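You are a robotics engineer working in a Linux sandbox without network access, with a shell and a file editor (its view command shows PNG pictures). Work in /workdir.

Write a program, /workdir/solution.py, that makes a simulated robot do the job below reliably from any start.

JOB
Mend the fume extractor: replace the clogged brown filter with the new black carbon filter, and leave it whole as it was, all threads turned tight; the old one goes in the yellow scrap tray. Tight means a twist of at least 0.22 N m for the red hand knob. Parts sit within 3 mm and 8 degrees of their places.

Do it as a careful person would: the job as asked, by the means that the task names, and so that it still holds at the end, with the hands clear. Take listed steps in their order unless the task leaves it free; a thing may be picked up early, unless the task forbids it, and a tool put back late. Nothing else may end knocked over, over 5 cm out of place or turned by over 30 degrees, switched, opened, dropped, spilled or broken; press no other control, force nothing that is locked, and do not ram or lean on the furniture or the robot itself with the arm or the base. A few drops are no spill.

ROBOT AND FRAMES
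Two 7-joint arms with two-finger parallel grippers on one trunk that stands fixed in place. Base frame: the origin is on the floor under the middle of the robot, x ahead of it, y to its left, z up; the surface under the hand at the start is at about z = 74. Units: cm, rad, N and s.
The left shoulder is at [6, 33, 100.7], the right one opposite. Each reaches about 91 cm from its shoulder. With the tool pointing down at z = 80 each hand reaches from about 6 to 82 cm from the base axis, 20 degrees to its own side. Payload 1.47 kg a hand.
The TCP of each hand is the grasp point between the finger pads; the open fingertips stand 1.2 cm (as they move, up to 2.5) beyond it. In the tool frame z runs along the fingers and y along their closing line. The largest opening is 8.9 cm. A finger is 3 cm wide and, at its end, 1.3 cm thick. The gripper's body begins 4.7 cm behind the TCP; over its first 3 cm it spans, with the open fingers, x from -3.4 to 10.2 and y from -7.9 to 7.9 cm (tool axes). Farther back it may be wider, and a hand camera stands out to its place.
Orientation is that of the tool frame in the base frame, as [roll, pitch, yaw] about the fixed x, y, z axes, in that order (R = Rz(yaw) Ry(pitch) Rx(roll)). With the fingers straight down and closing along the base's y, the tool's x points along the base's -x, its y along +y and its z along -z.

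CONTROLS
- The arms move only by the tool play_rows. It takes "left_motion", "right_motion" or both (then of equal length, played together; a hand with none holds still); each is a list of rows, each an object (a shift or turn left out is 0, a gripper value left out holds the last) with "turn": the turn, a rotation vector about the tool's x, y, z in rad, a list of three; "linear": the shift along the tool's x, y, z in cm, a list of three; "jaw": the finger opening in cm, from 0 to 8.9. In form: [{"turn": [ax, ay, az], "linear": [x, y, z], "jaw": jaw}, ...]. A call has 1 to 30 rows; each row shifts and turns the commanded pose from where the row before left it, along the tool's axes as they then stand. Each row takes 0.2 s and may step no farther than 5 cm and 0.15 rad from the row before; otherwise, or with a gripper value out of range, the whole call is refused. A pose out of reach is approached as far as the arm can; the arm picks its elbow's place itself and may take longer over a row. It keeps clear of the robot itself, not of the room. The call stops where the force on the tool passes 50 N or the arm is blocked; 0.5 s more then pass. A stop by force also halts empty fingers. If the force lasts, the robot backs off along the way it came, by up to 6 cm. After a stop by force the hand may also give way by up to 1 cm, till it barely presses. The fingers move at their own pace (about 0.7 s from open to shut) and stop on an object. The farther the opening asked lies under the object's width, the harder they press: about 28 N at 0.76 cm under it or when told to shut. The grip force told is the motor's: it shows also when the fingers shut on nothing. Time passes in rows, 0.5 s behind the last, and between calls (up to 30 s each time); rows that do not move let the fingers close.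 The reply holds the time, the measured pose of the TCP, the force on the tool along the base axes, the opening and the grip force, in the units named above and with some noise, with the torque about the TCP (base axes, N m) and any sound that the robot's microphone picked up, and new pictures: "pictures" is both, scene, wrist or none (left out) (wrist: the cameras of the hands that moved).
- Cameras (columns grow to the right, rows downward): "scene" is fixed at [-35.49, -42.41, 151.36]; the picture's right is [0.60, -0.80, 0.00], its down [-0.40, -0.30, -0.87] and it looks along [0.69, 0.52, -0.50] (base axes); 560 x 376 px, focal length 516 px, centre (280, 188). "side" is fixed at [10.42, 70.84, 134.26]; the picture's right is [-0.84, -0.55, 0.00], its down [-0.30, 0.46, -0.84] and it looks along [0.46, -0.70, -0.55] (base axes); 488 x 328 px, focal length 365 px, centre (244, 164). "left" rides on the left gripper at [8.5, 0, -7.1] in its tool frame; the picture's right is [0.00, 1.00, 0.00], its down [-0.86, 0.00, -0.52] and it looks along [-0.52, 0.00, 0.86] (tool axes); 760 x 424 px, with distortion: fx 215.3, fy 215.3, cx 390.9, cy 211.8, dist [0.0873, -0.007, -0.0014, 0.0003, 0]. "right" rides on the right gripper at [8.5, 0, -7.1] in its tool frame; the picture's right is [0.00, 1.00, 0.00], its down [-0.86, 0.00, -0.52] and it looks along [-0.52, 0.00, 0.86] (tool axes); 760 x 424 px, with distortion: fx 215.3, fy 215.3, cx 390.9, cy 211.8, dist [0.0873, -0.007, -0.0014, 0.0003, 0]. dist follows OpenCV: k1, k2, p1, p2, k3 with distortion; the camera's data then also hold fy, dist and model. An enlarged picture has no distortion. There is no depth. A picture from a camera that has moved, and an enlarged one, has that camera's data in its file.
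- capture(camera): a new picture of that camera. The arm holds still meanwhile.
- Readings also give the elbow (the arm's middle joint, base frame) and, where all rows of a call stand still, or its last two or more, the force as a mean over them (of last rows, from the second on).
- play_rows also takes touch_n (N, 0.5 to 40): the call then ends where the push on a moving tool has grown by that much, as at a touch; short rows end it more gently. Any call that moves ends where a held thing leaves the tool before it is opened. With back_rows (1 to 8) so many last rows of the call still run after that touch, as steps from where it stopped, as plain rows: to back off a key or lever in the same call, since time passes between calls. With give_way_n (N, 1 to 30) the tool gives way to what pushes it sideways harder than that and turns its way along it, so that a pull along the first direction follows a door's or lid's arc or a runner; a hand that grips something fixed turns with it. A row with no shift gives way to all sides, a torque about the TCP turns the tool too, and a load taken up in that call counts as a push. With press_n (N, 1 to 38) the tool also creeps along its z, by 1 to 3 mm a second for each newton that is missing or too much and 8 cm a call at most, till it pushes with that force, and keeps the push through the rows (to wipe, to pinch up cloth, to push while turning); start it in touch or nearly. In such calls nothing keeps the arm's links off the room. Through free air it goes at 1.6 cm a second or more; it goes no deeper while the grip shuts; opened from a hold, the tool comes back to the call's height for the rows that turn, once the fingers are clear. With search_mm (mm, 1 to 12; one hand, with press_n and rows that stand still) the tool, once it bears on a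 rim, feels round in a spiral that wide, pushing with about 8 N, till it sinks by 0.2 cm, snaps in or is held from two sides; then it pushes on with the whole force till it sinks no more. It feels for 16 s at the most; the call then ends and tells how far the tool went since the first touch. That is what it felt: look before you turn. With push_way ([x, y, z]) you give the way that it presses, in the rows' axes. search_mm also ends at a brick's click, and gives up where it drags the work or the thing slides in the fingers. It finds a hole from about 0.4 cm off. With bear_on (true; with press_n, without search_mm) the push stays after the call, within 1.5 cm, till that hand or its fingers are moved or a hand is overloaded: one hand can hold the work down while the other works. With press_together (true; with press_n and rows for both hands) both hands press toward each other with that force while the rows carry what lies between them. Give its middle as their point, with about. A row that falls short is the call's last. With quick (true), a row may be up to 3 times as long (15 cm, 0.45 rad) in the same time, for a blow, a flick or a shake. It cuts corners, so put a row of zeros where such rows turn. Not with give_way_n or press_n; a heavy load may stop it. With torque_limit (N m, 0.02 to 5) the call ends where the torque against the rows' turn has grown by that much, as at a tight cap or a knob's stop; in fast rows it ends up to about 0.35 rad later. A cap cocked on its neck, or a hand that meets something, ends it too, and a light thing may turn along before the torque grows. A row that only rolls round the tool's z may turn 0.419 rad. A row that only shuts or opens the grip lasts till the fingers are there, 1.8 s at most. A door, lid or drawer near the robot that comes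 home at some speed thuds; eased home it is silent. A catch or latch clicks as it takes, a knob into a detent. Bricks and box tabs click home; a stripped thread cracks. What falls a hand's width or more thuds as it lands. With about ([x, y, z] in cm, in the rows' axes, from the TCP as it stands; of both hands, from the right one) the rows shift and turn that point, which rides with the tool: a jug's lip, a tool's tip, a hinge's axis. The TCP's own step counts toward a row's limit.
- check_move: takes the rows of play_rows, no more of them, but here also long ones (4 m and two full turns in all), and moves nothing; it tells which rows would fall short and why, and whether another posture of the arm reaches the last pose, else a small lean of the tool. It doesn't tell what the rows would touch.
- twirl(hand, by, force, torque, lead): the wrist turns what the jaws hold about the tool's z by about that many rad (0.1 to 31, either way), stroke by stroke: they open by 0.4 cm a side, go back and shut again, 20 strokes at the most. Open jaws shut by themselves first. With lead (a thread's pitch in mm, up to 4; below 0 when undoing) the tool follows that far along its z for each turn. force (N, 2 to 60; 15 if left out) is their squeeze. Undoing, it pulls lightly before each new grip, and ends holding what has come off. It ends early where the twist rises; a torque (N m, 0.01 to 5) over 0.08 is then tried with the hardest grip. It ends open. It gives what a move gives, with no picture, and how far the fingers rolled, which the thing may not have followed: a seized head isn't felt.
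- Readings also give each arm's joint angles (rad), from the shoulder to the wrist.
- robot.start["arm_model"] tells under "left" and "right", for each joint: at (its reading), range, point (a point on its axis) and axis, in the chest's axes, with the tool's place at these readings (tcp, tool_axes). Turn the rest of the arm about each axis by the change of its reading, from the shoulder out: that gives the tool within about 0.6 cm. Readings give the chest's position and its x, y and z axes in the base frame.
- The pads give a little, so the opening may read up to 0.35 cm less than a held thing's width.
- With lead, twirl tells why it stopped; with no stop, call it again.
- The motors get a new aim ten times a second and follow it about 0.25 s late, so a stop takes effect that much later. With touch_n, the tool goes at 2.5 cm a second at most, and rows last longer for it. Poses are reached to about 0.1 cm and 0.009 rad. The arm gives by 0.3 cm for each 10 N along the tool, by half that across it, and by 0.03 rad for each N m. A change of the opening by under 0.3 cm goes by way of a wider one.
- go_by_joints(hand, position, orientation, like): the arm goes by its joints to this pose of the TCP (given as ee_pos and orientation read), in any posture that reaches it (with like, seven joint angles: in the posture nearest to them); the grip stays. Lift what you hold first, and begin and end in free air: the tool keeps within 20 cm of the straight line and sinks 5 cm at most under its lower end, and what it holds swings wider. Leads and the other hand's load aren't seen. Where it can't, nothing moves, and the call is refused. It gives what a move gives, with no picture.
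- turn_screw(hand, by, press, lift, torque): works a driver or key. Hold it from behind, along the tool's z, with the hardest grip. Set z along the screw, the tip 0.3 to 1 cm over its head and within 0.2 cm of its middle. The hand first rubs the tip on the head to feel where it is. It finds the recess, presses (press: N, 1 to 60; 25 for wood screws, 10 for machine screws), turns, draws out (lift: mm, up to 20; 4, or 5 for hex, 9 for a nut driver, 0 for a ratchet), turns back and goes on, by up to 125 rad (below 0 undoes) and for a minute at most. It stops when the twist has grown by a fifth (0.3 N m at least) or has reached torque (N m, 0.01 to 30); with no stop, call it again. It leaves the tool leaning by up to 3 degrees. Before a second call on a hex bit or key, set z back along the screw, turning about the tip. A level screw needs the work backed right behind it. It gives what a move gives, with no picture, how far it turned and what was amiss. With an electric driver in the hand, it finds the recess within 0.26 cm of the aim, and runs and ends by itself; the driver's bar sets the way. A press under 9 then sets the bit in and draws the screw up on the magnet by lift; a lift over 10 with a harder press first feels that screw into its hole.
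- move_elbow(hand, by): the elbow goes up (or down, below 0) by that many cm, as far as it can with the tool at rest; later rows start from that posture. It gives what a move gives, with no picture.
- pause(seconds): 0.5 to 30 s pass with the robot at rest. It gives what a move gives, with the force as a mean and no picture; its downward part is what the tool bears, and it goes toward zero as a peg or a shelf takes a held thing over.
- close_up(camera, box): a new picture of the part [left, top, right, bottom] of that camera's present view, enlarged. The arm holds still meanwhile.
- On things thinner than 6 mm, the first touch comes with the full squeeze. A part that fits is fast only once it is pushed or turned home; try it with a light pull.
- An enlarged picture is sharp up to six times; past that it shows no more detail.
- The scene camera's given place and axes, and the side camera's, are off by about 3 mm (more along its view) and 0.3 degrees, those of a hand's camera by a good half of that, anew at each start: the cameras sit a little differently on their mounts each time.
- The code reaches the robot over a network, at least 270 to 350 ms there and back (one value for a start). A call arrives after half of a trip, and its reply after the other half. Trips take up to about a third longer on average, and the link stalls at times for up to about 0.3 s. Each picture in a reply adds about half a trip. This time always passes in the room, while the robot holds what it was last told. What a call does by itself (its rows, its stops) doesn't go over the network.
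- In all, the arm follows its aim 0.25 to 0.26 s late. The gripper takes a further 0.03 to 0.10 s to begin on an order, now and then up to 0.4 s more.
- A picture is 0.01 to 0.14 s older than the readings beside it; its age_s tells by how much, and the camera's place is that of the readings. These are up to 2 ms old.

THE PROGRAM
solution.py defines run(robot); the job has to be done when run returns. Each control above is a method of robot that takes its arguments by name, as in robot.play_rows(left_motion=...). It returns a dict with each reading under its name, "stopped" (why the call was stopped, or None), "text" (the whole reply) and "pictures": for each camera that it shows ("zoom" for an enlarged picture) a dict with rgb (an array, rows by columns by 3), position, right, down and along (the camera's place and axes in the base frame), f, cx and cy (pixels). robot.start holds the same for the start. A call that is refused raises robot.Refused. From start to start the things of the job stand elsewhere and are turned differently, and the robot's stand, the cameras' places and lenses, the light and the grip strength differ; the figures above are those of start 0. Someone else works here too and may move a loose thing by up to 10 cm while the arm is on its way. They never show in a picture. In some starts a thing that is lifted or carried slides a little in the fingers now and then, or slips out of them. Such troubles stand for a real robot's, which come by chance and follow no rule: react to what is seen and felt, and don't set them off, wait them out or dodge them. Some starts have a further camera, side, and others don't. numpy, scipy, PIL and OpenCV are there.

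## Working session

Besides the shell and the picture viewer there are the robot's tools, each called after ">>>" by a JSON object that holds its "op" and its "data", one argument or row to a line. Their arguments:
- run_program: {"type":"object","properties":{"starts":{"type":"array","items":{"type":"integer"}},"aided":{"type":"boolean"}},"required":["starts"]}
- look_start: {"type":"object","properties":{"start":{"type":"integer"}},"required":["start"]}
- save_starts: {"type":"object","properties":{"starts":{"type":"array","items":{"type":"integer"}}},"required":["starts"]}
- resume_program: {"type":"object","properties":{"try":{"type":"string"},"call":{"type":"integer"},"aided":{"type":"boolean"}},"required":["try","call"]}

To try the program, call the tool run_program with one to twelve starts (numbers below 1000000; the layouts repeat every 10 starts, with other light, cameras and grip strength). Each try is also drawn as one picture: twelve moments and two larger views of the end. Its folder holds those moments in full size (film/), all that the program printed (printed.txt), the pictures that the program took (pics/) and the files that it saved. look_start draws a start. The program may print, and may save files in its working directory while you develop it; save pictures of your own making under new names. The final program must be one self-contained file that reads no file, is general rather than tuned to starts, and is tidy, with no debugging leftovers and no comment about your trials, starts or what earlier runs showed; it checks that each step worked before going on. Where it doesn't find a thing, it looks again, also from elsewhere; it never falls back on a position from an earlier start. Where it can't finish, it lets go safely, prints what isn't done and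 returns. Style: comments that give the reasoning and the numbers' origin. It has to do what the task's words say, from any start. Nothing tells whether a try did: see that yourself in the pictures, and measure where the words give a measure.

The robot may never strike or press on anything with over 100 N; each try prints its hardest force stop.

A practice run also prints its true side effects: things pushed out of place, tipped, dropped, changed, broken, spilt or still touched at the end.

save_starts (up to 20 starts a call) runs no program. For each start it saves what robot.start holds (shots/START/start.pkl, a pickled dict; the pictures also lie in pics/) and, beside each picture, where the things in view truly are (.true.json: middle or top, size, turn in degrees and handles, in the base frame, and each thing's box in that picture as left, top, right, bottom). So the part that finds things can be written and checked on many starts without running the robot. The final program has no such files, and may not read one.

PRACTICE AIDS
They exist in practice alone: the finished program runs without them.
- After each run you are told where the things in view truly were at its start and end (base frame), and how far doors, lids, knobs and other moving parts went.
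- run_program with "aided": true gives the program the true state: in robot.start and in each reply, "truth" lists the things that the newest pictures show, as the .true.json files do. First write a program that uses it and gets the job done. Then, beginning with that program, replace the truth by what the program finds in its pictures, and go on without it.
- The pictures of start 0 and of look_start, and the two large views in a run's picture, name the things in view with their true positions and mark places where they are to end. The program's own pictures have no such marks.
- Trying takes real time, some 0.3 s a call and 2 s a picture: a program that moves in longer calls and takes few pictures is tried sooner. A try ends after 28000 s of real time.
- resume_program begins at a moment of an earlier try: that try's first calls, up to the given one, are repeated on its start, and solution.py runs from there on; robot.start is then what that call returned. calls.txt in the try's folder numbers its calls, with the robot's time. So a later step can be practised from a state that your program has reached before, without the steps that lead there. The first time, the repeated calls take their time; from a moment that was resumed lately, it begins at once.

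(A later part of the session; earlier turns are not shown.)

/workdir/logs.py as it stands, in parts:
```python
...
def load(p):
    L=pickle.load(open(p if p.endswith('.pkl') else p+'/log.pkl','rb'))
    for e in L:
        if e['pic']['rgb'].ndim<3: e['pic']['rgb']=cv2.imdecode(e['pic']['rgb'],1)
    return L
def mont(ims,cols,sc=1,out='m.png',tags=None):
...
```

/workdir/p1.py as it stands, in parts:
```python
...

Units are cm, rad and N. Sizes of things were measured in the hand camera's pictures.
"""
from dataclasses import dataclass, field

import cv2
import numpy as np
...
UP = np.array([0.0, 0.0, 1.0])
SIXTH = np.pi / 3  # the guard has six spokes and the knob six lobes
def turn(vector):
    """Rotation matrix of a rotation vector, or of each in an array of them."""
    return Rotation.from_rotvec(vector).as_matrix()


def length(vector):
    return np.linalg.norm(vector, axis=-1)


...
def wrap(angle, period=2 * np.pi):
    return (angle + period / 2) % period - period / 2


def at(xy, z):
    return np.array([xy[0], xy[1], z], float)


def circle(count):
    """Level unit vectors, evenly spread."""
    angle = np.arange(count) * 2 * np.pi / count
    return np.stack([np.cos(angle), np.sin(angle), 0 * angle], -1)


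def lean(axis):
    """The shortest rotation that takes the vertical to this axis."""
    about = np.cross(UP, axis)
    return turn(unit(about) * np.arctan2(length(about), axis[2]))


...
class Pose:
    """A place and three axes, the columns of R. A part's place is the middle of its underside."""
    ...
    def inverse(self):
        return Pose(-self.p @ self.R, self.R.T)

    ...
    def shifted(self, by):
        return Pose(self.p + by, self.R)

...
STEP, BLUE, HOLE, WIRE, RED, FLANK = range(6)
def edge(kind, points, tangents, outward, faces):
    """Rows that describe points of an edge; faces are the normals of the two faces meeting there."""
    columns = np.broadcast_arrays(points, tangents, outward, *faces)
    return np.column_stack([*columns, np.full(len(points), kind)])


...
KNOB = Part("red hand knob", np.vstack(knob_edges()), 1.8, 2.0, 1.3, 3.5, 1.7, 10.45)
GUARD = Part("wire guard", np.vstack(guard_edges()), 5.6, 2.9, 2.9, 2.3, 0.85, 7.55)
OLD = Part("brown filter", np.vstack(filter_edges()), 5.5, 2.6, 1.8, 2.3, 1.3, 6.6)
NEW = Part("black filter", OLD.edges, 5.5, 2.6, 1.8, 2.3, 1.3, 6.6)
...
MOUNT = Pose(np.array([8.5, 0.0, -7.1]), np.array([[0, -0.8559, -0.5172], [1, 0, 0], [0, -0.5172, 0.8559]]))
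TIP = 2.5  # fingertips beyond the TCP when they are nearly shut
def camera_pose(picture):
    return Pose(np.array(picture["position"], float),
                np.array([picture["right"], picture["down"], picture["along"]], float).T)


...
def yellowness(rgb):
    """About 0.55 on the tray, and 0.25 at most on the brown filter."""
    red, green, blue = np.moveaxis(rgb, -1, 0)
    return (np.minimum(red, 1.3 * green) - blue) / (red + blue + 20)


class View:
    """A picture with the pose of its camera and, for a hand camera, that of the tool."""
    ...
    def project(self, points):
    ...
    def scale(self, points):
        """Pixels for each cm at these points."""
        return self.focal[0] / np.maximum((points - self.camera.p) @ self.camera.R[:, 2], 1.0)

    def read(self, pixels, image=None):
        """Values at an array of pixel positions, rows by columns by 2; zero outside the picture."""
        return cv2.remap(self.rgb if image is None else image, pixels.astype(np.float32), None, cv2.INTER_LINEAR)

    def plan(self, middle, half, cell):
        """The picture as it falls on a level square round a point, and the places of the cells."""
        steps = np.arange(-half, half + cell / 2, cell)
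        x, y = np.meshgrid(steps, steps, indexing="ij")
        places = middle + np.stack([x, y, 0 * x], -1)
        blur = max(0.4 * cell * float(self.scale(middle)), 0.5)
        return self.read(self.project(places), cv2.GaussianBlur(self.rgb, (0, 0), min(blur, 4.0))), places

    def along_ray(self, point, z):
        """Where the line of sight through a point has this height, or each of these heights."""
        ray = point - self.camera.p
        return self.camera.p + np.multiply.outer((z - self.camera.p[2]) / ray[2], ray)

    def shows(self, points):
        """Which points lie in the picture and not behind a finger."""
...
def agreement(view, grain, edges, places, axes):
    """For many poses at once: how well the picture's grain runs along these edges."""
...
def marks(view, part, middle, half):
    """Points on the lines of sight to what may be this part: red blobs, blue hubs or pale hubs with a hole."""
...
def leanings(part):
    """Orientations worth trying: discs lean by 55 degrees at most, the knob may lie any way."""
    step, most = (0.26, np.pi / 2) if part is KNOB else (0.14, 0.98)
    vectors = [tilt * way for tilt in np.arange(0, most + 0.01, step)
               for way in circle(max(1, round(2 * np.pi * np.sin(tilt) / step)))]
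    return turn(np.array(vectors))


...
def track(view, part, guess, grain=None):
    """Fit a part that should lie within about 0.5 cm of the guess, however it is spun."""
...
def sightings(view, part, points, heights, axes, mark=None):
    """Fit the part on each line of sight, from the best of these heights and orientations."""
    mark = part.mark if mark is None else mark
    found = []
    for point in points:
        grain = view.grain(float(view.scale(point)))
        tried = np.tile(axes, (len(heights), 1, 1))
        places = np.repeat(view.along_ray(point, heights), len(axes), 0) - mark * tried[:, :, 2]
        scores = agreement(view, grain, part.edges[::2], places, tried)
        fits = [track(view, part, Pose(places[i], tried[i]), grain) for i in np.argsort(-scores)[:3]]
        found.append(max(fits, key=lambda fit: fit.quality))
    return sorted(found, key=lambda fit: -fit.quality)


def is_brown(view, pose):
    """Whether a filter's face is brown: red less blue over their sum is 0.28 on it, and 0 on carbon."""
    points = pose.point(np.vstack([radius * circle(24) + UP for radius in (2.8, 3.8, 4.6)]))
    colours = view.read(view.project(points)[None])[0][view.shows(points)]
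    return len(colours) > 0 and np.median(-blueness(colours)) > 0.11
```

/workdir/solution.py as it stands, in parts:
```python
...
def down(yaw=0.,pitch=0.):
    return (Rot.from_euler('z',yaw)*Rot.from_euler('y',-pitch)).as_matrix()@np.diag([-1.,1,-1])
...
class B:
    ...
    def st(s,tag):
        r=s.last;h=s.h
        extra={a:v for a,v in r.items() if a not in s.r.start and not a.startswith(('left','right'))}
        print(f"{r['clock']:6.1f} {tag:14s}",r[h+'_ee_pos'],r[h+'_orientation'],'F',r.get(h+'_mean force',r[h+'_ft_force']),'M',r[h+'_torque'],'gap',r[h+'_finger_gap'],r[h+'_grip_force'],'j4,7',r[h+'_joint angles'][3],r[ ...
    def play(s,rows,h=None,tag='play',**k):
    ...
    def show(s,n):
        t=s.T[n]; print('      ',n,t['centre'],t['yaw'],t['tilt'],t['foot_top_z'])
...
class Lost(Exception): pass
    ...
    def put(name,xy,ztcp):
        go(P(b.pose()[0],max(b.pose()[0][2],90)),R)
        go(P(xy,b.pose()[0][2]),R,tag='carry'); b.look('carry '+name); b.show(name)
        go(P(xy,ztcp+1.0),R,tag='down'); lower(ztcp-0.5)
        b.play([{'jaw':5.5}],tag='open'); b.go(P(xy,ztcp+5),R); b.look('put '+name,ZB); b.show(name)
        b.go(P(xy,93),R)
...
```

View /workdir/m.png

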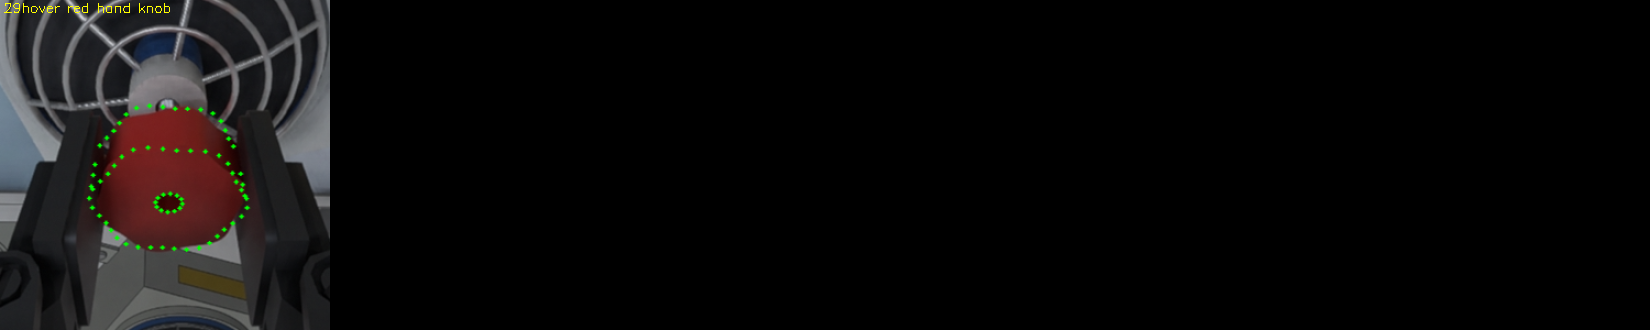

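```bash
cd /workdir; cat > p2.py <<'EOF'


# ------------------------------------------------------------------------------------------- hand

TABLE = 74.0  # as described; measured anew once the knob has been found
OPEN = 5.5  # opening for a grip: 1 cm to spare on each side of the knob
POSTURE = [0.5, 0.3, 0.0, 1.7, 0.0, 1.2, -2.3]  # joints of an arm reaching ahead, elbow up, tool down
WRIST_RANGE = 2.95  # of the last joint's 3.05 either way


class Setback(Exception):
    """A step went wrong in a way that a fresh look and another try can mend."""


class Unfinished(Exception):
    """The job cannot be taken further."""


class Hand:
    def __init__(self, robot, side):
        self.robot, self.side = robot, side
        self.sign = 1 if side == "left" else -1
        self.reply = robot.start
        self.shoulder = np.array([6.0, 33.0 * self.sign])
        self.load = None  # the part in the fingers
        self.mount = MOUNT  # until it is calibrated
        self.lens = robot.start["pictures"][side]
        # The camera's reported pose is off the tool's readings by a constant. With that taken
        # out, each picture also tells where the tool stood, which a picture's reply does not.
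        given, nominal = camera_pose(self.lens), self.pose @ MOUNT
        self.offset = Pose(given.p - nominal.p, given.R @ nominal.R.T)

    def reading(self, name):
        return self.reply[f"{self.side}_{name}"]

    @property
    def pose(self):
        return Pose(np.array(self.reading("ee_pos"), float),
                    Rotation.from_euler("xyz", self.reading("orientation")).as_matrix())

    def downward(self, yaw=0.0, pitch=0.0):
        """Tool axes with the fingers down. Yaw 0 has the camera toward the robot; the wrist has
        most of a full turn left from there, outward."""
        return turn(UP * self.sign * (0.3 + yaw)) @ turn([0, -pitch, 0]) @ np.diag([-1.0, 1.0, -1.0])

    def holds(self, part):
        return abs(self.reading("finger_gap") - part.width) < 0.5 and self.reading("grip_force") > 5

    def rows(self, target, step=4.0, arc=0.14):
        """Rows along the straight line to a pose, rolling the way round that the wrist can go."""
        start = self.pose
        relative = start.R.T @ target.R
        roll = np.arctan2(relative[1, 0] - relative[0, 1], relative[0, 0] + relative[1, 1])
        swing = Rotation.from_matrix(turn(-UP * roll) @ relative).as_rotvec()
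        wrist = self.reading("joint angles")[6] - self.sign * roll
        if abs(roll) > 0.6 and abs(wrist) > np.pi:
            roll += self.sign * np.sign(wrist) * 2 * np.pi
        shift = target.p - start.p
        count = max(1, int(np.ceil(max(length(shift) / step, np.hypot(roll, length(swing)) / arc))))
        axes = [start.R @ turn(UP * roll * t) @ turn(swing * t) for t in np.linspace(0, 1, count + 1)]
        return [{"linear": (shift @ before / count).tolist(),
                 "turn": Rotation.from_matrix(before.T @ after).as_rotvec().tolist()}
                for before, after in zip(axes, axes[1:])]

    def reaches(self, target):
        rows = self.rows(target, 20.0, 0.6)
        return "every row is in reach" in self.robot.check_move(**{f"{self.side}_motion": rows})["text"]

    def play(self, rows, **options):
        """Play any number of rows; tells whether they were stopped."""
        for first in range(0, len(rows), 30):
            self.reply = self.robot.play_rows(**{f"{self.side}_motion": rows[first:first + 30]}, **options)
            if self.load is not None and not self.holds(self.load):
                name, self.load = self.load.name, None
                raise Setback(f"the {name} slipped out of the fingers")
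            if self.reply["stopped"]:
                return True
        return False

    def go(self, target, step=4.0):
        """Move through free air; the still row at the end lets the lagging arm catch up."""
        if self.play(self.rows(target, step) + [{}]) or length(self.pose.p - target.p) > 1.5:
            raise Setback("the hand did not get where it was sent")

    def settle(self, target):
        """Friction leaves the arm 0.1 cm off; sending it again by what is missing halves that."""
        for _ in range(6):
            miss = self.pose.p - target.p
            if length(miss[:2]) < 0.05 and abs(miss[2]) < 0.1 and np.trace(self.pose.R.T @ target.R) > 2.9998:
                return
            self.go(target)

    def feel(self, target, force=4.0, step=0.3):
        """Move gently until something is touched; tells whether it was."""
        return self.play(self.rows(target, step), touch_n=force)

    def rise(self, z):
        if self.pose.p[2] < z - 0.5:
            self.go(Pose(at(self.pose.p, z), self.pose.R), 2.0)

    def open(self):
        self.load = None
        self.play([{"jaw": OPEN}])

    def shut(self, part):
        self.play([{"jaw": 0.0}])
        if not self.holds(part):
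            raise Setback(f"the fingers missed the {part.name}")
        self.load = part

    def twirl(self, **options):
        self.load = None
        self.reply = self.robot.twirl(hand=self.side, force=30, **options)
        return self.reply["stopped"] or ""

    def unfold(self):
        """Rows let the shoulder drift toward a cramped posture; high in free air, undo that."""
        joints = self.reading("joint angles")
        if max(abs(joints[i] - POSTURE[i]) for i in (0, 2)) > 1.0:
            try:
                self.reply = self.robot.go_by_joints(hand=self.side, position=self.reading("ee_pos"),
                                                     orientation=self.reading("orientation"), like=POSTURE)
            except self.robot.Refused:
                pass  # the present posture will have to do

    def look(self, point=None, radius=None):
        """A whole picture, or one enlarged to show a ball of this radius round a point."""
        if point is None:
            picture = self.robot.capture(camera=self.side)["pictures"][self.side]
        else:
            whole = View(self.lens, self.pose @ self.mount)
            size = np.array(whole.rgb.shape[1::-1])
            half = float(np.clip(radius * whole.scale(point), 40, size[1] / 2))
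            middle = np.clip(whole.project(point), half, size - half)
            box = [int(value) for value in (*(middle - half), *(middle + half))]
            picture = self.robot.close_up(camera=self.side, box=box)["pictures"]["zoom"]
        given = camera_pose(picture)
        tool = Pose(given.p - self.offset.p, self.offset.R.T @ given.R) @ MOUNT.inverse()
        return View(picture, tool @ self.mount, tool, self.reading("finger_gap"))


def gripper_points():
    """Points on the open fingers, on the gripper's body and on the camera's line of sight."""
    fingers = [(x, side * (OPEN / 2 + thick * (1.3 + 0.5 * (TIP - z))), z)
               for x in (-1.5, 1.5) for side in (-1, 1) for thick in (0, 1) for z in (TIP, 1, -0.5, -2, -3.5)]
    body = [(x, y, z) for x in np.linspace(-3.4, 10.2, 8) for y in np.linspace(-7.9, 7.9, 9) for z in (-4.7, -7.7)]
    return np.vstack([fingers, body, np.outer(np.linspace(0.3, 1, 6), MOUNT.p)])


# -------------------------------------------------------------------------------------------- job

STUD_TOP = 11.5  # over the table
HOUSING = 6.6  # half the width of the extractor's square housing, and also its height
TRAY_HALF, TRAY_RIM, TRAY_FLOOR = 8.0, 3.0, 0.4
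TRAVEL = 17.0  # TCP over the table at which the fingertips clear the whole stack by 2 cm
LOOKOUT = 30.0  # TCP over the table at which the camera sees the whole mat
SURE = 0.55  # true fits have a quality of 0.6 to 1, fits to clutter one of about 0.4
TORQUE = 0.35  # N m; 0.22 is asked for, and the rest is margin for the sensor's noise
TRIES = 6


class Job:
    def __init__(self, robot):
        self.robot = robot
        self.hand = None
        self.table = TABLE
        self.stud = None  # its place on the table, with the axes of the housing
        self.guard_spin = 0.0
        self.tray = None
        self.free = None  # places on the mat, with the room round each
        self.known = {}  # where each part lay when last seen
        self.held = None  # pose of the part in the fingers, in the tool frame
        self.tight = False

    # ---- getting the bearings

    def find_extractor(self):
        """Pick the hand on the extractor's side, and gauge the stud and that hand's camera."""
        left, right = Hand(self.robot, "left"), Hand(self.robot, "right")
        guard = self.spot_stack(right) or self.spot_stack(left)
        for xy in ((45, 0), (45, -20), (40, 15), (58, -10)):
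            if guard is None:
                self.stand_aside(left)
                right.go(Pose(at(xy, TABLE + LOOKOUT + 4), right.downward()))
                guard = self.spot_stack(right)
        if guard is None:
            raise Unfinished("the extractor is nowhere to be seen")
        self.hand, idle = (left, right) if guard.p[1] > 1 else (right, left)
        self.stand_aside(idle)
        self.stud = Pose(at(guard.p, self.table))
        self.to_lookout()
        self.hand.open()
        guard = self.spot_stack(self.hand)
        if guard is None:
            raise Unfinished("what looked like the extractor is none")
        self.calibrate(guard.shifted(UP * (KNOB.seat - GUARD.seat)).p)

    @staticmethod
    def stand_aside(hand):
        hand.go(Pose(at((30, 45 * hand.sign), TABLE + 38), hand.pose.R))

    @staticmethod
    def spot_stack(hand):
        """The guard's pose, if a red blob has a level guard and a brown filter under it.

        The leaflet's pictures of the same parts fail this, since they stand on a slant.
        """
        knob_z = TABLE + KNOB.seat + KNOB.mark
        for point in marks(hand.look(), KNOB, np.array([60.0, 0.0, knob_z]), 32):
            view = hand.look(point, 10)
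            fit = sightings(view, GUARD, [point], knob_z + np.arange(-4, 4.1, 0.5), np.eye(3)[None],
                            KNOB.seat + KNOB.mark - GUARD.seat)[0]
            if (fit.quality > 0.4 and fit.pose.tilt < 0.2 and abs(fit.pose.p[2] - TABLE - GUARD.seat) < 5
                    and is_brown(view, fit.pose.shifted(UP * (OLD.seat - GUARD.seat)))):
                return fit.pose
        return None

    def calibrate(self, foot):
        """Look at the knob from all round, and solve for its place and the camera's on the hand.

        The camera sits up to 0.3 cm off its given place, while the bores have 0.06 cm of play on
        the stud. Views half a turn apart see that error with opposite signs.
        """
        hand, views, pixels = self.hand, [], []
        for shift, yaw, pitch in (((0, 0, 13), 0, 0), ((0, 0, 8), 0, 0), ((0, 0, 8), 1.5, 0), ((0, 0, 8), 3, 0),
                                  ((0, 4 * hand.sign, 8.5), 1.5, 0), ((-4, 0, 8), 0, 0.35), ((0, 0, 5.5), 0, 0)):
            hand.go(Pose(foot + shift, hand.downward(yaw, pitch)))
            hand.play([{}])
            view = hand.look(foot, 7.5)
            fits = sightings(view, KNOB, marks(view, KNOB, foot + UP * KNOB.mark, 3),
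                             foot[2] + KNOB.mark + np.arange(-1.5, 1.6, 0.5), np.eye(3)[None])
            if fits and fits[0].quality > 0.7 and fits[0].pose.tilt < 0.15:
                views.append(view)
                pixels.append(view.project(fits[0].pose.point(UP * KNOB.height)))
                foot = np.mean([foot, fits[0].pose.p], 0)
        if len(views) < 5:
            raise Unfinished("the knob cannot be made out well enough to gauge the stud")

        def misses(x):
            """In units of what is to be expected: 0.4 px, and 0.2 cm and 0.003 rad for the mount."""
            hand.mount = MOUNT @ Pose(x[3:6], turn(x[6:]))
            for view in views:
                view.camera = view.tool @ hand.mount
            off = [(view.project(x[:3]) - pixel) / 0.4 for view, pixel in zip(views, pixels)]
            return np.concatenate(off + [x[3:6] / 0.2, x[6:] / 0.003])

        x = least_squares(misses, np.r_[foot + UP * KNOB.height, np.zeros(6)], loss="soft_l1",
                          x_scale=[1] * 6 + [0.02] * 3).x
        misses(x)
        self.table = x[2] - KNOB.height - KNOB.seat
        self.stud = Pose(at(x, self.table), self.housing_axes(views[0], at(x, self.table + HOUSING)))
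        self.guard_spin = track(views[1], GUARD, self.seat(GUARD)).pose.spin
        self.known = {part: self.seat(part) for part in (KNOB, GUARD, OLD)}

    @staticmethod
    def housing_axes(view, top):
        sides = circle(4)
        outline = np.vstack([edge(STEP, HOUSING * sides + along * np.cross(UP, sides), np.cross(UP, sides),
                                  sides, (UP, UP)) for along in np.linspace(-6, 6, 9)])
        axes = turn(np.outer(np.radians(np.arange(-45, 45, 2)), UP))
        grain = view.grain(float(view.scale(top)))
        return axes[agreement(view, grain, outline, np.tile(top, (len(axes), 1)), axes).argmax()]

    def seat(self, part):
        return Pose(self.stud.p + UP * part.seat, turn(UP * self.guard_spin))

    # ---- looking

    def to_lookout(self, shift=(-10, -4), yaw=0.0):
        """High over the mat; the default shift from the stud brings all of the mat into view."""
        hand = self.hand
        out = self.stud.p[:2] + shift - hand.shoulder
        xy = hand.shoulder + out * min(1.0, 62 / length(out))  # as far as the arm reaches that high
        self.travel(Pose(at(xy, self.table + LOOKOUT), hand.downward(yaw)))
        hand.unfold()

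    def survey(self):
        """Find the tray and the free parts of the mat."""
        for shift in ((-10, -4), (-8, 14), (-8, -16), (-18, 8), (2, 6)):
            self.to_lookout(shift)
            view = self.hand.look()
            if shift == (-10, -4):
                self.map_mat(view)
            self.tray = self.spot_tray(view)
            if self.tray is not None:
                return
        raise Unfinished("the scrap tray is nowhere to be seen")

    def spot_tray(self, view):
        cell = 0.25
        image, places = view.plan(self.stud.p + [-8, 0, TRAY_RIM], 45, cell)
        labels, count = ndimage.label(ndimage.binary_closing(yellowness(image) > 0.38, iterations=2))
        if count == 0:
            return None
        yellow = places[labels == np.bincount(labels.ravel())[1:].argmax() + 1]
        # Seen from aside, the near wall widens the blob. A line of sight that meets the tray's
        # foot crosses the rim's level outside the rim, and one that meets the rim lands on the
        # table outside the foot: what the two outlines share is the tray itself.
        outlines = [cv2.convexHull(points[:, :2].astype(np.float32))
                    for points in (yellow, view.along_ray(yellow, self.table))]
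        shared = cv2.intersectConvexConvex(*outlines)[1]
        if shared is None:
            return None
        middle, size, angle = cv2.minAreaRect(shared)
        if max(abs(side - 2 * TRAY_HALF) for side in size) > 1.8:
            return None
        return Pose(at(middle, self.table), turn(UP * np.radians(angle)))

    def map_mat(self, view):
        """The mat is what has the commonest colour round the extractor; all else is in the way."""
        cell = 0.5
        image, places = view.plan(self.stud.p, 32, cell)
        grey = np.log(image + 10)
        tint = grey - grey.mean(-1, keepdims=True)
        distance = length(places - self.stud.p)
        near = (distance > 9) & (distance < 22) & view.shows(places)
        samples = tint[near][::5]
        commonest = samples[(length(samples[:, None] - samples) < 0.03).sum(1).argmax()]
        alike = (length(tint - commonest) < 0.06) & view.shows(places)
        brightness = grey.mean(-1) - np.median(grey.mean(-1)[alike & near])
        mat = ndimage.binary_closing(alike & (brightness > -0.55) & (brightness < 0.35))
        self.free = places[mat], ndimage.distance_transform_edt(mat)[mat] * cell

    def free_spots(self, part):
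        """Places to lay a part down, best first and apart from each other."""
        places, room = self.free
        for other, pose in self.known.items():
            if other is not part:
                room = np.minimum(room, length((places - pose.p)[:, :2]) - other.radius)
        distance, reach = length(places - self.stud.p), length(places[:, :2] - self.hand.shoulder)
        # 13.5 from the stud, the gripper's body clears the stack. Room counts up to 2.5 all round.
        usable = (room > part.radius + 0.3) & (distance > 13.5) & (reach > 28) & (reach < 66)
        score = np.where(usable, np.minimum(room - part.radius, 2.5) - 0.03 * distance - 0.01 * reach, -np.inf)
        while np.isfinite(score).any():
            spot = places[score.argmax()]
            yield spot
            score[length(places - spot) < part.radius + 4] = -np.inf

    def plausible(self, view, part, fit):
        """A good fit, of the right colour, to something that rests on the table or near it or on the extractor."""
        pose = fit.pose
        lowest = pose.point(part.edges[:, :3])[:, 2].min() - self.table
        by_extractor = length((pose.p - self.stud.p)[:2]) < 1.42 * HOUSING + part.radius
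        return (fit.quality > SURE and -2.5 < lowest < (STUD_TOP + 1.5 if by_extractor else TRAY_RIM + 1.5)
                and (part not in (OLD, NEW) or is_brown(view, pose) == (part is OLD)))

    def scan(self, view, part, middle, half):
        """All that passes for this part in a square round a point, however it lies; best first."""
        points = marks(view, part, middle, half)
        fits = sightings(view, part, points, self.table + part.mark + np.arange(-0.5, 12, 1.0), leanings(part))
        return [fit for fit in fits if self.plausible(view, part, fit)]

    def see(self, part, guess):
        """The part's pose from a close look, if it is at or near the guess."""
        middle = guess.point(UP * part.mark)
        view = self.hand.look(middle, 7.5)
        fit = track(view, part, guess)
        fits = [fit] if self.plausible(view, part, fit) else []
        if fit.quality < 0.75 or not fits:
            fits += self.scan(view, part, middle, 10)
        return max(fits, key=lambda fit: fit.quality).pose if fits else None

    def whereabouts(self, part):
        """Where the part may be: where it last lay, then whatever shows from one lookout after another."""
        if part in self.known:
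            yield self.known[part]
        tiles = [self.stud.p + [x, y, part.mark] for x, y in ((-8, -13), (-8, 13))]
        for shift, yaw in (((-10, -4), 0), ((4, -8), 1.5), ((-4, 16), 0), ((-22, 0), 0), ((-4, -22), 0), ((0, 8), 3)):
            self.to_lookout(shift, yaw)
            fits = self.scan(self.hand.look(), part, self.stud.p + [-8, 0, part.mark], 40)
            for tile in tiles:
                if not fits:
                    fits = self.scan(self.hand.look(tile, 20), part, tile, 20)
            yield from (fit.pose for fit in fits[:3])

    def find(self, part):
        """Bring the open hand over the part, ready to go down for it, and tell its pose."""
        for aim in self.whereabouts(part):
            for _ in range(3):
                grasp = self.grasp(part, aim)
                if grasp is None:
                    break
                self.travel(grasp.shifted(-grasp.axis * 4.5))
                pose = self.see(part, aim)
                if pose is None:
                    break
                if part in self.known:  # of the six spins that look alike, keep to the one it had
                    jump = wrap(pose.spin - self.known[part].spin)
                    pose = Pose(pose.p, pose.R @ turn(UP * (wrap(jump, SIXTH) - jump)))
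                if length(pose.point(UP * part.mark) - aim.point(UP * part.mark)) < 1.0:
                    self.known[part] = pose
                    return pose
                aim = pose
        raise Unfinished(f"the {part.name} is not to be found within reach")

    def check_grip(self):
        """See how the part sits in the fingers; it may have slid since it was gripped."""
        part, hand = self.hand.load, self.hand
        view = hand.look((hand.pose @ self.held).point(UP * part.mark), 5.5)
        expected = view.tool @ self.held
        fit = track(view, part, expected)
        if fit.quality < 0.75:  # between flat pads it can only slide, and swing about the closing line
            points = [expected.point(UP * part.mark) + view.tool.R[:, 0] * x for x in (-1.0, -0.5, 0.0, 0.5, 1.0)]
            axes = turn(np.outer(np.arange(-0.6, 0.61, 0.1), view.tool.R[:, 1])) @ expected.R
            fits = sightings(view, part, points, points[2][2] + np.arange(-1.2, 0.7, 0.3), axes)
            fit = max([fit] + fits, key=lambda fit: fit.quality)
        if fit.quality < SURE:
            raise Setback(f"the {part.name} cannot be made out in the fingers")
        jump = wrap(fit.pose.spin - expected.spin)
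        self.held = view.tool.inverse() @ Pose(fit.pose.p, fit.pose.R @ turn(UP * (wrap(jump, SIXTH) - jump)))

    # ---- moving

    def travel(self, target):
        """Up, across and down, so that the hand and its load pass over everything."""
        hand = self.hand
        if length(hand.pose.p - target.p) > 3 or np.trace(hand.pose.R.T @ target.R) < 2.9:
            z = self.table + TRAVEL
            if hand.load is not None:  # a disc that is turned level on the way swings its rim down
                z = (self.table + STUD_TOP + 1.5 + length(self.held.p)
                     + hand.load.radius * np.sin((hand.pose @ self.held).tilt))
            hand.rise(z)
            hand.go(Pose(at(target.p, max(z, target.p[2])), target.R))
        if length(hand.pose.p - target.p) > 0.3 or np.trace(hand.pose.R.T @ target.R) < 2.999:
            hand.go(target, 2.5)

    def clearance(self, tool, part):
        """The least room between the gripper at this pose and all that is known, but for the part."""
        points = tool.point(gripper_points())
        height = points[:, 2] - self.table

        def from_square(square):
            return np.abs(square.inverse().point(points)[:, :2]).max(1)

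        def from_axis(place):
            return length((points - place)[:, :2])

        room = [height + 1.0,  # the fingertips are meant to come close to the table
                np.maximum(from_square(self.stud) - HOUSING, height - HOUSING),
                np.maximum(from_axis(self.stud.p) - 0.5, height - STUD_TOP),
                np.maximum(np.abs(from_square(self.tray) - TRAY_HALF) - 0.3, height - TRAY_RIM)]
        room += [np.maximum(from_axis(pose.p) - other.radius, points[:, 2] - pose.p[2] - other.height)
                 for other, pose in self.known.items() if other is not part]
        return np.min(room)

    def roomiest(self, tools, part):
        """Of these tool poses, given in order of liking, the first in reach among those with most room."""
        cramp = [round(max(1.2 - self.clearance(tool, part), 0) / 0.3) for tool in tools]
        return next((tools[i] for i in np.argsort(cramp, kind="stable") if self.hand.reaches(tools[i])), None)

    def on_stud(self, part, pose):
        return (length((pose.point(UP * part.height / 2) - self.stud.p)[:2]) < 0.6 and pose.tilt < 0.3
                and HOUSING - 1 < pose.p[2] - self.table < STUD_TOP + 0.2)

    def grasp(self, part, pose):
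        """A tool pose with the fingers along the part's axis, round its hub; None if out of reach."""
        axis = pose.axis if pose.tilt > 0.07 else UP
        place = pose.point(UP * part.height) + axis * (TIP - part.depth)
        if self.on_stud(part, pose):
            return Pose(at(self.stud.p, place[2]), self.hand.downward())
        return self.roomiest([Pose(place, lean(axis) @ self.hand.downward(yaw))
                              for yaw in np.arange(0, 4.8, 0.4)], part)

    def pick(self, part, pose):
        """Go down round the part, look once more, grip it and lift it."""
        hand = self.hand
        grasp = self.grasp(part, pose)
        if grasp is None:
            raise Setback(f"the {part.name} lies out of reach")
        self.travel(grasp.shifted(-grasp.axis * 4.5))
        hand.go(grasp.shifted(-grasp.axis * 2.5))
        if hand.feel(grasp, 6.0, 0.5):
            raise Setback(f"the fingers touched something on their way to the {part.name}")
        fit = track(hand.look(pose.point(UP * part.mark), 5.5), part, pose)
        moved = fit.pose.point(UP * part.height) - pose.point(UP * part.height)
        if fit.quality < SURE or length(moved) > 0.7:
            raise Setback(f"the {part.name} is no longer where it was seen")
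        stacked = self.on_stud(part, pose)
        hand.settle(grasp if stacked else grasp.shifted(moved))
        hand.shut(part)
        if stacked and part is KNOB:
            self.unscrew()
            self.held = Pose(UP * (TIP - part.depth + part.height), hand.downward())
        else:
            self.held = hand.pose.inverse() @ pose.shifted(moved)
        # Straight up and slowly, until it is off the stud or free of what it leant on.
        lift = max(self.table + STUD_TOP + 0.7 - pose.p[2], 2.0) if stacked else 2.0
        hand.go(hand.pose.shifted(UP * lift), 1.0)

    def unscrew(self):
        """The stud has a thread of 1 mm pitch; the knob comes off after six turns, or three calls."""
        self.tight = False
        for _ in range(8):
            self.hand.twirl(by=-31, lead=-1.0)
            if self.hand.holds(KNOB):
                self.hand.load = KNOB
                return
            if self.hand.reading("finger_gap") < KNOB.width - 0.5:
                raise Setback("the knob left the fingers as it came off")
        raise Unfinished("the knob does not come off")

    def set_down(self, spot):
        """Lay the part in the fingers level on a spot; False, with it still held, if something is in the way."""
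        hand, part = self.hand, self.hand.load
        level = lean((hand.pose @ self.held).axis).T @ hand.pose.R
        tools = [level] + [lean((hand.downward(yaw) @ self.held.R)[:, 2]).T @ hand.downward(yaw)
                           for yaw in np.arange(0, 4.8, 0.4)]
        tool = self.roomiest([Pose(spot - R @ self.held.p, R) for R in tools[1:] + tools[:1]], part)
        if tool is None:
            return False
        self.travel(tool.shifted(UP * (TRAY_RIM + 1.5)))
        touched = hand.feel(tool.shifted(-UP * 1.5), 3.0, 0.4)
        if not touched or hand.pose.p[2] > tool.p[2] + 0.7:
            self.check_grip()
            if not touched or (hand.pose @ self.held).p[2] > spot[2] + 0.8:
                hand.go(hand.pose.shifted(UP * 2), 1.0)
                return False
        self.release()
        return True

    def release(self):
        hand = self.hand
        self.known[hand.load] = hand.pose @ self.held
        hand.open()
        hand.go(hand.pose.shifted(-hand.pose.axis * 4.5), 1.5)

    def park(self):
        part = self.hand.load
        self.check_grip()
        for spot, _ in zip(self.free_spots(part), range(4)):
            if self.set_down(spot):
                return
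        raise Unfinished(f"there is no free place for the {part.name}")

    def scrap(self):
        self.check_grip()
        if not self.set_down(self.tray.p + UP * TRAY_FLOOR):
            raise Setback("the tray is not where it was seen")

    def fit(self):
        """Thread the part in the fingers on the stud, and let go once it is down."""
        hand, part = self.hand, self.hand.load
        over = Pose(self.stud.p + UP * (STUD_TOP + 0.7))
        for attempt in range(4):
            self.check_grip()
            if part is GUARD:  # its spokes as they were; failing that, a sixth of a turn on
                axes = [turn(UP * (self.guard_spin + k * SIXTH)) @ self.held.R.T for k in (0, 1, -1, 2, -2)]
            else:
                axes = [lean((hand.downward() @ self.held.R)[:, 2]).T @ hand.downward()]
            R = next((R for R in axes if hand.reaches(Pose(over.p - R @ self.held.p, R))), axes[0])
            self.travel(Pose(over.p - R @ self.held.p + UP * 0.5, R))
            self.check_grip()
            R = lean((R @ self.held.R)[:, 2]).T @ R
            tool = Pose(over.p - R @ self.held.p, R)
            hand.settle(tool)
            hand.feel(tool.shifted(UP * (part.seat - STUD_TOP - 1.2)), 3.0)
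            self.check_grip()
            if attempt > 0 and self.stuck():  # the bore's edge is on the stud: feel round for the hole
                hand.play([{}] * 3, press_n=5, search_mm=4)
                self.check_grip()
            if not self.stuck():
                self.release()
                return
            hand.go(hand.pose.shifted(UP * 1.0), 0.5)
        raise Setback(f"the {part.name} does not go on the stud")

    def stuck(self):
        return (self.hand.pose @ self.held).p[2] > self.table + STUD_TOP - 0.2

    def tighten(self, pose):
        """Turn the knob, which sits on the stud, until the twist rises."""
        hand = self.hand
        for _ in range(8):
            grasp = self.grasp(KNOB, pose)
            self.travel(Pose(grasp.p, hand.pose.R) if length(hand.pose.p - grasp.p) < 1.5 else grasp)
            hand.settle(Pose(grasp.p, hand.pose.R))
            ended = hand.twirl(by=31, lead=1.0, torque=TORQUE)
            pose = track(hand.look(pose.p, 5.5), KNOB, Pose(hand.pose.point(UP * (TIP - KNOB.depth + KNOB.height)))).pose
            if "torque" in ended or not self.on_stud(KNOB, pose):
                self.tight = "torque" in ended
                self.known[KNOB] = pose
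                hand.go(hand.pose.shifted(UP * 4.5), 1.5)
                return
        raise Setback("the knob turns without getting tight")

    def let_go(self):
        """After a setback: lay down what is still held, and draw the open hand up."""
        hand = self.hand
        if hand.load is not None:
            hand.rise(hand.pose.p[2] + 1.0)
            for spot, _ in zip(self.free_spots(hand.load), range(4)):
                if self.set_down(spot):
                    break
        if hand.load is not None:
            hand.feel(Pose(at(hand.pose.p, self.table + TIP), hand.pose.R))
            self.release()
        hand.open()
        hand.rise(self.table + TRAVEL)

    # ---- the steps

    def is_parked(self, part, pose):
        """Lying on the table, clear of the extractor, the tray and the other parts."""
        others = all(length((pose.p - there.p)[:2]) > part.radius + other.radius
                     for other, there in self.known.items() if other is not part)
        return (others and pose.tilt < 0.15 and abs(pose.p[2] - self.table) < 0.8
                and np.abs(self.tray.inverse().point(pose.p)[:2]).max() > TRAY_HALF)

    def is_scrapped(self, part, pose):
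        inside = np.abs(self.tray.inverse().point(pose.p)[:2]).max() < TRAY_HALF - part.radius + 0.7
        return inside and pose.tilt < 0.1 and pose.p[2] < self.table + TRAY_FLOOR + 0.8

    def is_seated(self, part, pose):
        """Within the 3 mm and 8 degrees that the job allows, less what the camera may be out by."""
        turned = part is GUARD and abs(wrap(pose.spin - self.guard_spin, SIXTH)) > np.radians(4)
        return (self.on_stud(part, pose) and abs(pose.p[2] - self.table - part.seat) < 0.28
                and pose.tilt < np.radians(6) and not turned and (part is not KNOB or self.tight))

    def bring(self, part, in_place, put):
        """Look for the part and move it, until a look shows it in place."""
        trouble, handled = "it does not stay in place", True
        for _ in range(TRIES):
            try:
                if handled:
                    self.survey()
                    handled = False
                pose = self.find(part)
                if in_place(part, pose):
                    return
                if put == self.fit and part is KNOB and self.on_stud(part, pose) and not self.tight:
                    self.tighten(pose)
                else:
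                    self.pick(part, pose)
                    put()
            except Setback as setback:
                trouble, handled = str(setback), True
                print(f"Trying again: {trouble}.")
                self.let_go()
        raise Unfinished(trouble)

    def steps(self):
        return [("finding the extractor", self.find_extractor),
                ("taking off the knob", lambda: self.bring(KNOB, self.is_parked, self.park)),
                ("taking off the guard", lambda: self.bring(GUARD, self.is_parked, self.park)),
                ("putting the brown filter in the tray", lambda: self.bring(OLD, self.is_scrapped, self.scrap)),
                ("fitting the black filter", lambda: self.bring(NEW, self.is_seated, self.fit)),
                ("fitting the guard", lambda: self.bring(GUARD, self.is_seated, self.fit)),
                ("tightening the knob", lambda: self.bring(KNOB, self.is_seated, self.fit)),
                ("clearing the hand", self.to_lookout)]


def run(robot):
    job = Job(robot)
    steps = job.steps()
    for index, (_, step) in enumerate(steps):
        try:
            step()
        except (Setback, Unfinished, robot.Refused) as reason:
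            print(f"Stopped: {reason}. Not done: {', '.join(name for name, _ in steps[index:])}.")
            try:
                if job.hand is not None:
                    job.let_go()
            except (Setback, robot.Refused) as hindrance:
                print(f"The hand could not be drawn back: {hindrance}.")
            return
    print("Done: the black filter is in, the knob is tight and the brown filter lies in the tray.")
EOF
python3 - <<'EOF'
s=open('/workdir/p1.py').read()
s=s.replace('''        """Where the line of sight through a point has this height, or each of these heights."""
        ray = point - self.camera.p
        return self.camera.p + np.multiply.outer((z - self.camera.p[2]) / ray[2], ray)''','''        """Where the line of sight through a point has the height z; either may be many."""
        ray = point - self.camera.p
        return self.camera.p + ((z - self.camera.p[2]) / ray[..., 2])[..., None] * ray''')
open('/workdir/p1.py','w').write(s)
EOF
cat > dev.py <<'EOF'


# ---- dev harness
import sys as _sys, pickle as _pk, time as _time, traceback as _tb
_run = run
_NM = {KNOB: 'red hand knob', GUARD: 'wire guard', OLD: 'clogged brown filter', NEW: 'black carbon filter'}
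class _Proxy:
    def __init__(s, r):
        s.r = r; s.start = r.start; s.Refused = r.Refused; s.T = {}; s.upd(r.start); s.n = 0; s.clock = 0; s.hook = None
    def upd(s, r):
        for t in r.get('truth', []) or []: s.T[t['name']] = t
    def __getattr__(s, name):
        def call(**k):
            if s.hook: k = s.hook(name, k) or k
            r = getattr(s.r, name)(**k); s.upd(r); s.n += 1; s.clock = r.get('clock', s.clock)
            h = k.get('hand') or ('left' if 'left_motion' in k else 'right')
            if name in ('capture', 'close_up'): return r
            if name == 'check_move':
                if 'every row is in reach' not in r['text']: print('      check', r['text'][:200].replace('\n', ' '))
                return r
            if name != 'play_rows' or r['stopped'] or 'touch_n' in k or 'press_n' in k or 'jaw' in k[h + '_motion'][0]:
                print(f"   {s.n} {s.clock:6.1f} {name[:5]}", r[h + '_ee_pos'], 'F', r[h + '_ft_force'], 'gap', r[h + '_finger_gap'], 'j', np.round(r[h + '_joint angles'], 1).tolist(), (r['stopped'] or '')[:110])
            return r
        return call
_LOG = []
def _fmt(part, pose):
    if pose is None: return 'None'
    out = f"{np.round(pose.point(UP * part.height / 2), 2)} tilt {np.degrees(pose.tilt):.1f} spin {np.degrees(pose.spin):.0f}"
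    t = _P.T.get(_NM[part])
    if t: out += f"  TRUE {t['centre']} {t['tilt']} {t['yaw']}"
    return out
def _wrap(cls, name, show=None):
    f = getattr(cls, name)
    def g(self, *a, **k):
        if show is None: print(f"{_P.n} {_P.clock:6.1f} {name}", *[x.name for x in a if isinstance(x, Part)])
        r = f(self, *a, **k)
        if show is not None: print(f"{_P.n} {_P.clock:6.1f} {name}", show(self, a, r))
        return r
    setattr(cls, name, g)
for _n in ('bring', 'pick', 'park', 'scrap', 'fit', 'tighten', 'let_go', 'unscrew'): _wrap(Job, _n)
_wrap(Job, 'see', lambda s, a, r: a[0].name + ' ' + _fmt(a[0], r))
_wrap(Job, 'scan', lambda s, a, r: a[1].name + ' ' + ' | '.join(f'{x.quality:.2f} ' + _fmt(a[1], x.pose) for x in r))
_wrap(Job, 'check_grip', lambda s, a, r: f"held {np.round(s.held.p, 2)} " + _fmt(s.hand.load, s.hand.pose @ s.held))
_wrap(Job, 'survey', lambda s, a, r: f"tray {np.round(s.tray.p, 2)} {np.degrees(s.tray.spin):.0f} " + str(_P.T.get('yellow scrap tray', {}).get('centre')))
_wrap(Job, 'calibrate', lambda s, a, r: f"stud {np.round(s.stud.p, 3)} {np.degrees(s.stud.spin):.0f} guard {np.degrees(s.guard_spin):.1f} mount {np.round(s.hand.mount.p - MOUNT.p, 2)} {s.hand.side}")
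_wrap(Job, 'set_down', lambda s, a, r: f"{a[0]} {r}")
_look = Hand.look
def _look2(self, *a):
    v = _look(self, *a)
    _LOG.append(dict(n=_P.n, by=_sys._getframe(1).f_code.co_name, jpg=cv2.imencode('.png', v.rgb.astype(np.uint8))[1], cam=(v.camera.p, v.camera.R), tool=(v.tool.p, v.tool.R), gap=v.gap, f=v.focal, c=v.centre, dist=v.dist, T=dict(_P.T)))
    return v
Hand.look = _look2
class _Tee:
    def __init__(s, out): s.f = open('trace.txt', 'w'); s.out = out
    def write(s, t):
        s.f.write(t)
        if t.startswith(('Trying', 'Stopped', 'Done', 'The hand', 'EXC', '!')): s.out.write(t[:150] + '\n')
    def flush(s): s.f.flush()
def run(robot):
    global _P
    _P = _Proxy(robot); out = _sys.stdout; _sys.stdout = _Tee(out)
    try: globals().get('_experiment', _run)(_P)
    except Exception as e: print('EXC ' + repr(e)); print(_tb.format_exc())
    finally:
        _sys.stdout.flush(); _sys.stdout = out; _pk.dump(_LOG, open('views.pkl', 'wb'))
EOF
cat > build.sh <<'EOF'
#!/bin/sh
# build.sh [extra files...]
cd /workdir; cat p1.py p2.py > final.py; cat final.py "$@" > solution.py; python3 -m py_compile solution.py
EOF
chmod +x build.sh; ./build.sh dev.py
cat > t8.py <<'EOF'
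from final import *
import tv,glob,logs,pickle
np.set_printoptions(precision=2,suppress=True,linewidth=170)
ims=[]
for run_ in sorted(glob.glob('runs/007_*')):
    L=tv.views(run_); S=np.array(L[0]['T']['red hand knob']['centre']); e=L[0]; v=e['v']; v.__class__=View
    class H: shoulder=np.array([6,33 if e['hand']=='left' else -33])
    j=Job(None); j.hand=H; j.stud=Pose(at(S,74)); j.map_mat(v); t=j.spot_tray(v)
    c=[x for x in L if x['tag']=='cal'][-1]['v']
    print(run_[-2:],None if t is None else (t.p-e['T']['yellow scrap tray']['centre'],np.degrees(t.spin)),np.degrees(Pose(0,j.housing_axes(c,at(S,80.6))).spin))
    im,pl=v.plan(j.stud.p,32,0.2); im=im.astype(np.uint8).copy()
    px=lambda p:(int((p[1]-S[1]+32)/0.2),int((p[0]-S[0]+32)/0.2))
    for p in j.free[0]: im[px(p)[1],px(p)[0]]=(0,255,0)
    for part in (KNOB,GUARD):
        sp=list(j.free_spots(part))
        for k,p in enumerate(sp[:3]): cv2.circle(im,px(p),int(part.radius/0.2),(255,0,0) if k==0 else (0,0,255),2 if k==0 else 1)
        j.known[part]=Pose(sp[0])
    ims.append(im[::-1,::-1])
logs.mont(ims,5,1)
EOF
python3 t8.py
```

```text
20 (array([ 0.  ,  0.13, -1.5 ]), np.float64(89.99999999999999)) 1.0
21 (array([ 0.25,  0.18, -1.5 ]), np.float64(89.99999999999999)) -1.0
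22 (array([ 0.25,  0.39, -1.5 ]), np.float64(0.0)) 1.0
23 (array([ 0.12,  0.12, -1.5 ]), np.float64(0.0)) 1.0
24 (array([ 0.12,  0.18, -1.5 ]), np.float64(89.99999999999999)) -1.0
25 (array([ 0.  ,  0.13, -1.5 ]), np.float64(89.99999999999999)) 1.0
26 (array([ 0.12,  0.13, -1.5 ]), np.float64(89.99999999999999)) 1.0
27 (array([ 0.12,  0.18, -1.5 ]), np.float64(89.99999999999999)) -1.0
28 (array([ 0.2 ,  0.19, -1.5 ]), np.float64(0.0)) -1.0
29 (array([ 0.17,  0.18, -1.5 ]), np.float64(0.0)) -1.0
```

View /workdir/m.png

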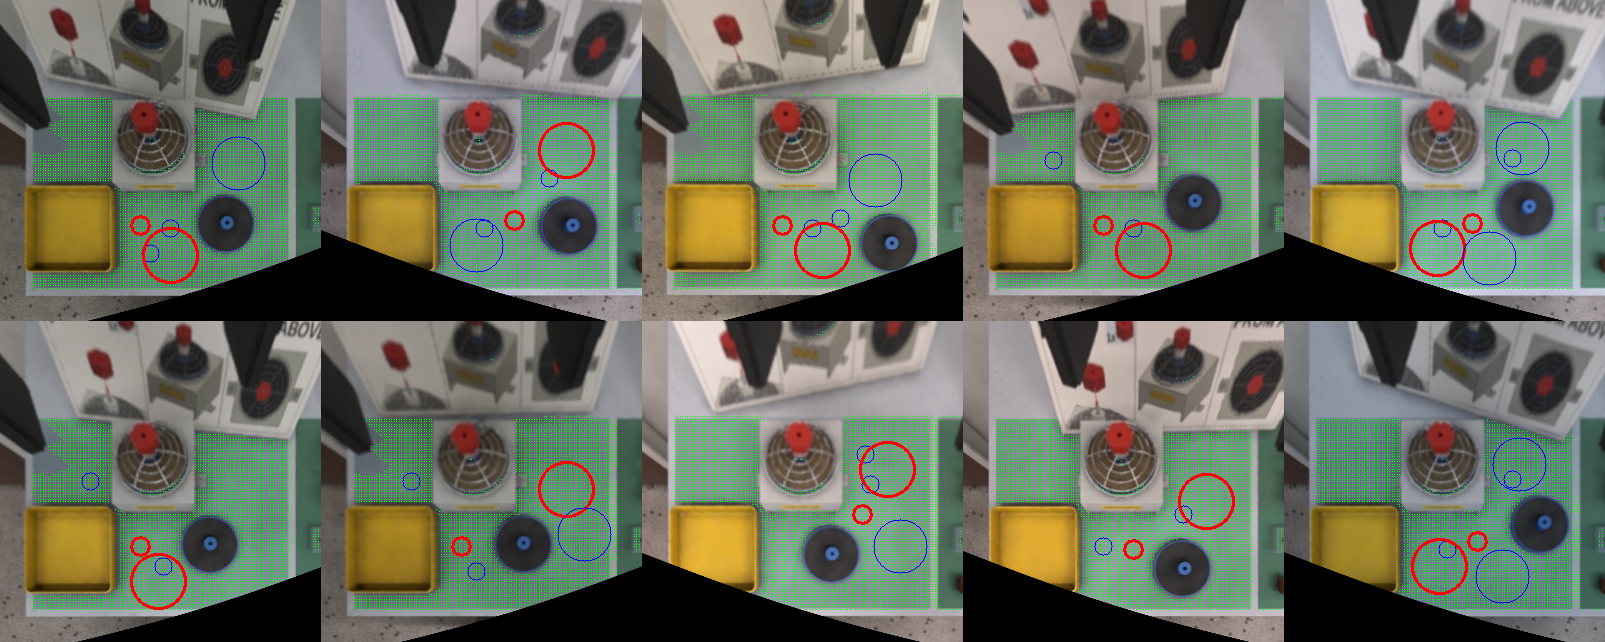

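```bash
cd /workdir; python3 - <<'EOF'
s=open('p2.py').read()
s=s.replace('(-10, -4)','(-13, 0)')
a=s.index('    def free_spots(self, part):'); b=s.index('    def plausible(')
s=s[:a]+'''    def free_spots(self, part):
        """Places to lay a part down, best first and apart from each other."""
        places, room = self.free
        taken = [(pose.p, other.radius) for other, pose in self.known.items() if other is not part]
        if part is KNOB and self.on_stud(GUARD, self.known[GUARD]):  # leave the large guard its place
            taken += [(spot, GUARD.radius) for spot in islice(self.free_spots(GUARD), 1)]
        for place, radius in taken:
            room = np.minimum(room, length((places - place)[:, :2]) - radius)
        distance, reach = length(places - self.stud.p), length(places[:, :2] - self.hand.shoulder)
        # Room counts up to 2.5 all round; then come a short way, and that nothing is carried over it.
        score = np.minimum(room - part.radius, 2.5) - 0.04 * distance - 0.01 * reach
        for end in [self.tray.p] + [place for place, _ in taken]:
            route = np.linspace(at(self.stud.p, 0), at(end, 0), 20)[:, :2]
            aside = length(places[:, None, :2] - route).min(1)
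            score -= 0.1 * np.maximum(NEW.radius + part.radius + 2 - aside, 0)
        # 13.5 from the stud, the gripper's body clears the stack; 66 is the reach with the tool down.
        score[(room < part.radius + 0.3) | (distance < 13.5) | (reach < 28) | (reach > 66)] = -np.inf
        while np.isfinite(score).any():
            spot = places[score.argmax()]
            yield spot
            score[length(places - spot) < part.radius + 4] = -np.inf

'''+s[b:]
s=s.replace('for spot, _ in zip(self.free_spots(part), range(4)):','for spot in islice(self.free_spots(part), 4):').replace('for spot, _ in zip(self.free_spots(hand.load), range(4)):','for spot in islice(self.free_spots(hand.load), 4):')
s=s.replace('''                ("taking off the knob"''','''                ("finding the black filter", self.find_spare),
                ("taking off the knob"''')
s=s.replace('''    def steps(self):''','''    def find_spare(self):
        """Nothing is taken apart before the new filter has been seen."""
        self.survey()
        self.find(NEW)

    def steps(self):''')
open('p2.py','w').write(s)
s=open('p1.py').read()
s=s.replace('from dataclasses import dataclass, field\n','from dataclasses import dataclass, field\nfrom itertools import islice\n')
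open('p1.py','w').write(s)
t=open('t8.py').read()
t=t.replace("t=j.spot_tray(v)","t=j.tray=j.spot_tray(v); j.known={q:j.seat(q) for q in (KNOB,GUARD,OLD)}; j.known[NEW]=Pose(at(e['T']['black carbon filter']['centre'],74))")
open('t8.py','w').write(t)
EOF
./build.sh dev.py; python3 t8.py >/dev/null
```

```text
(no output)
```

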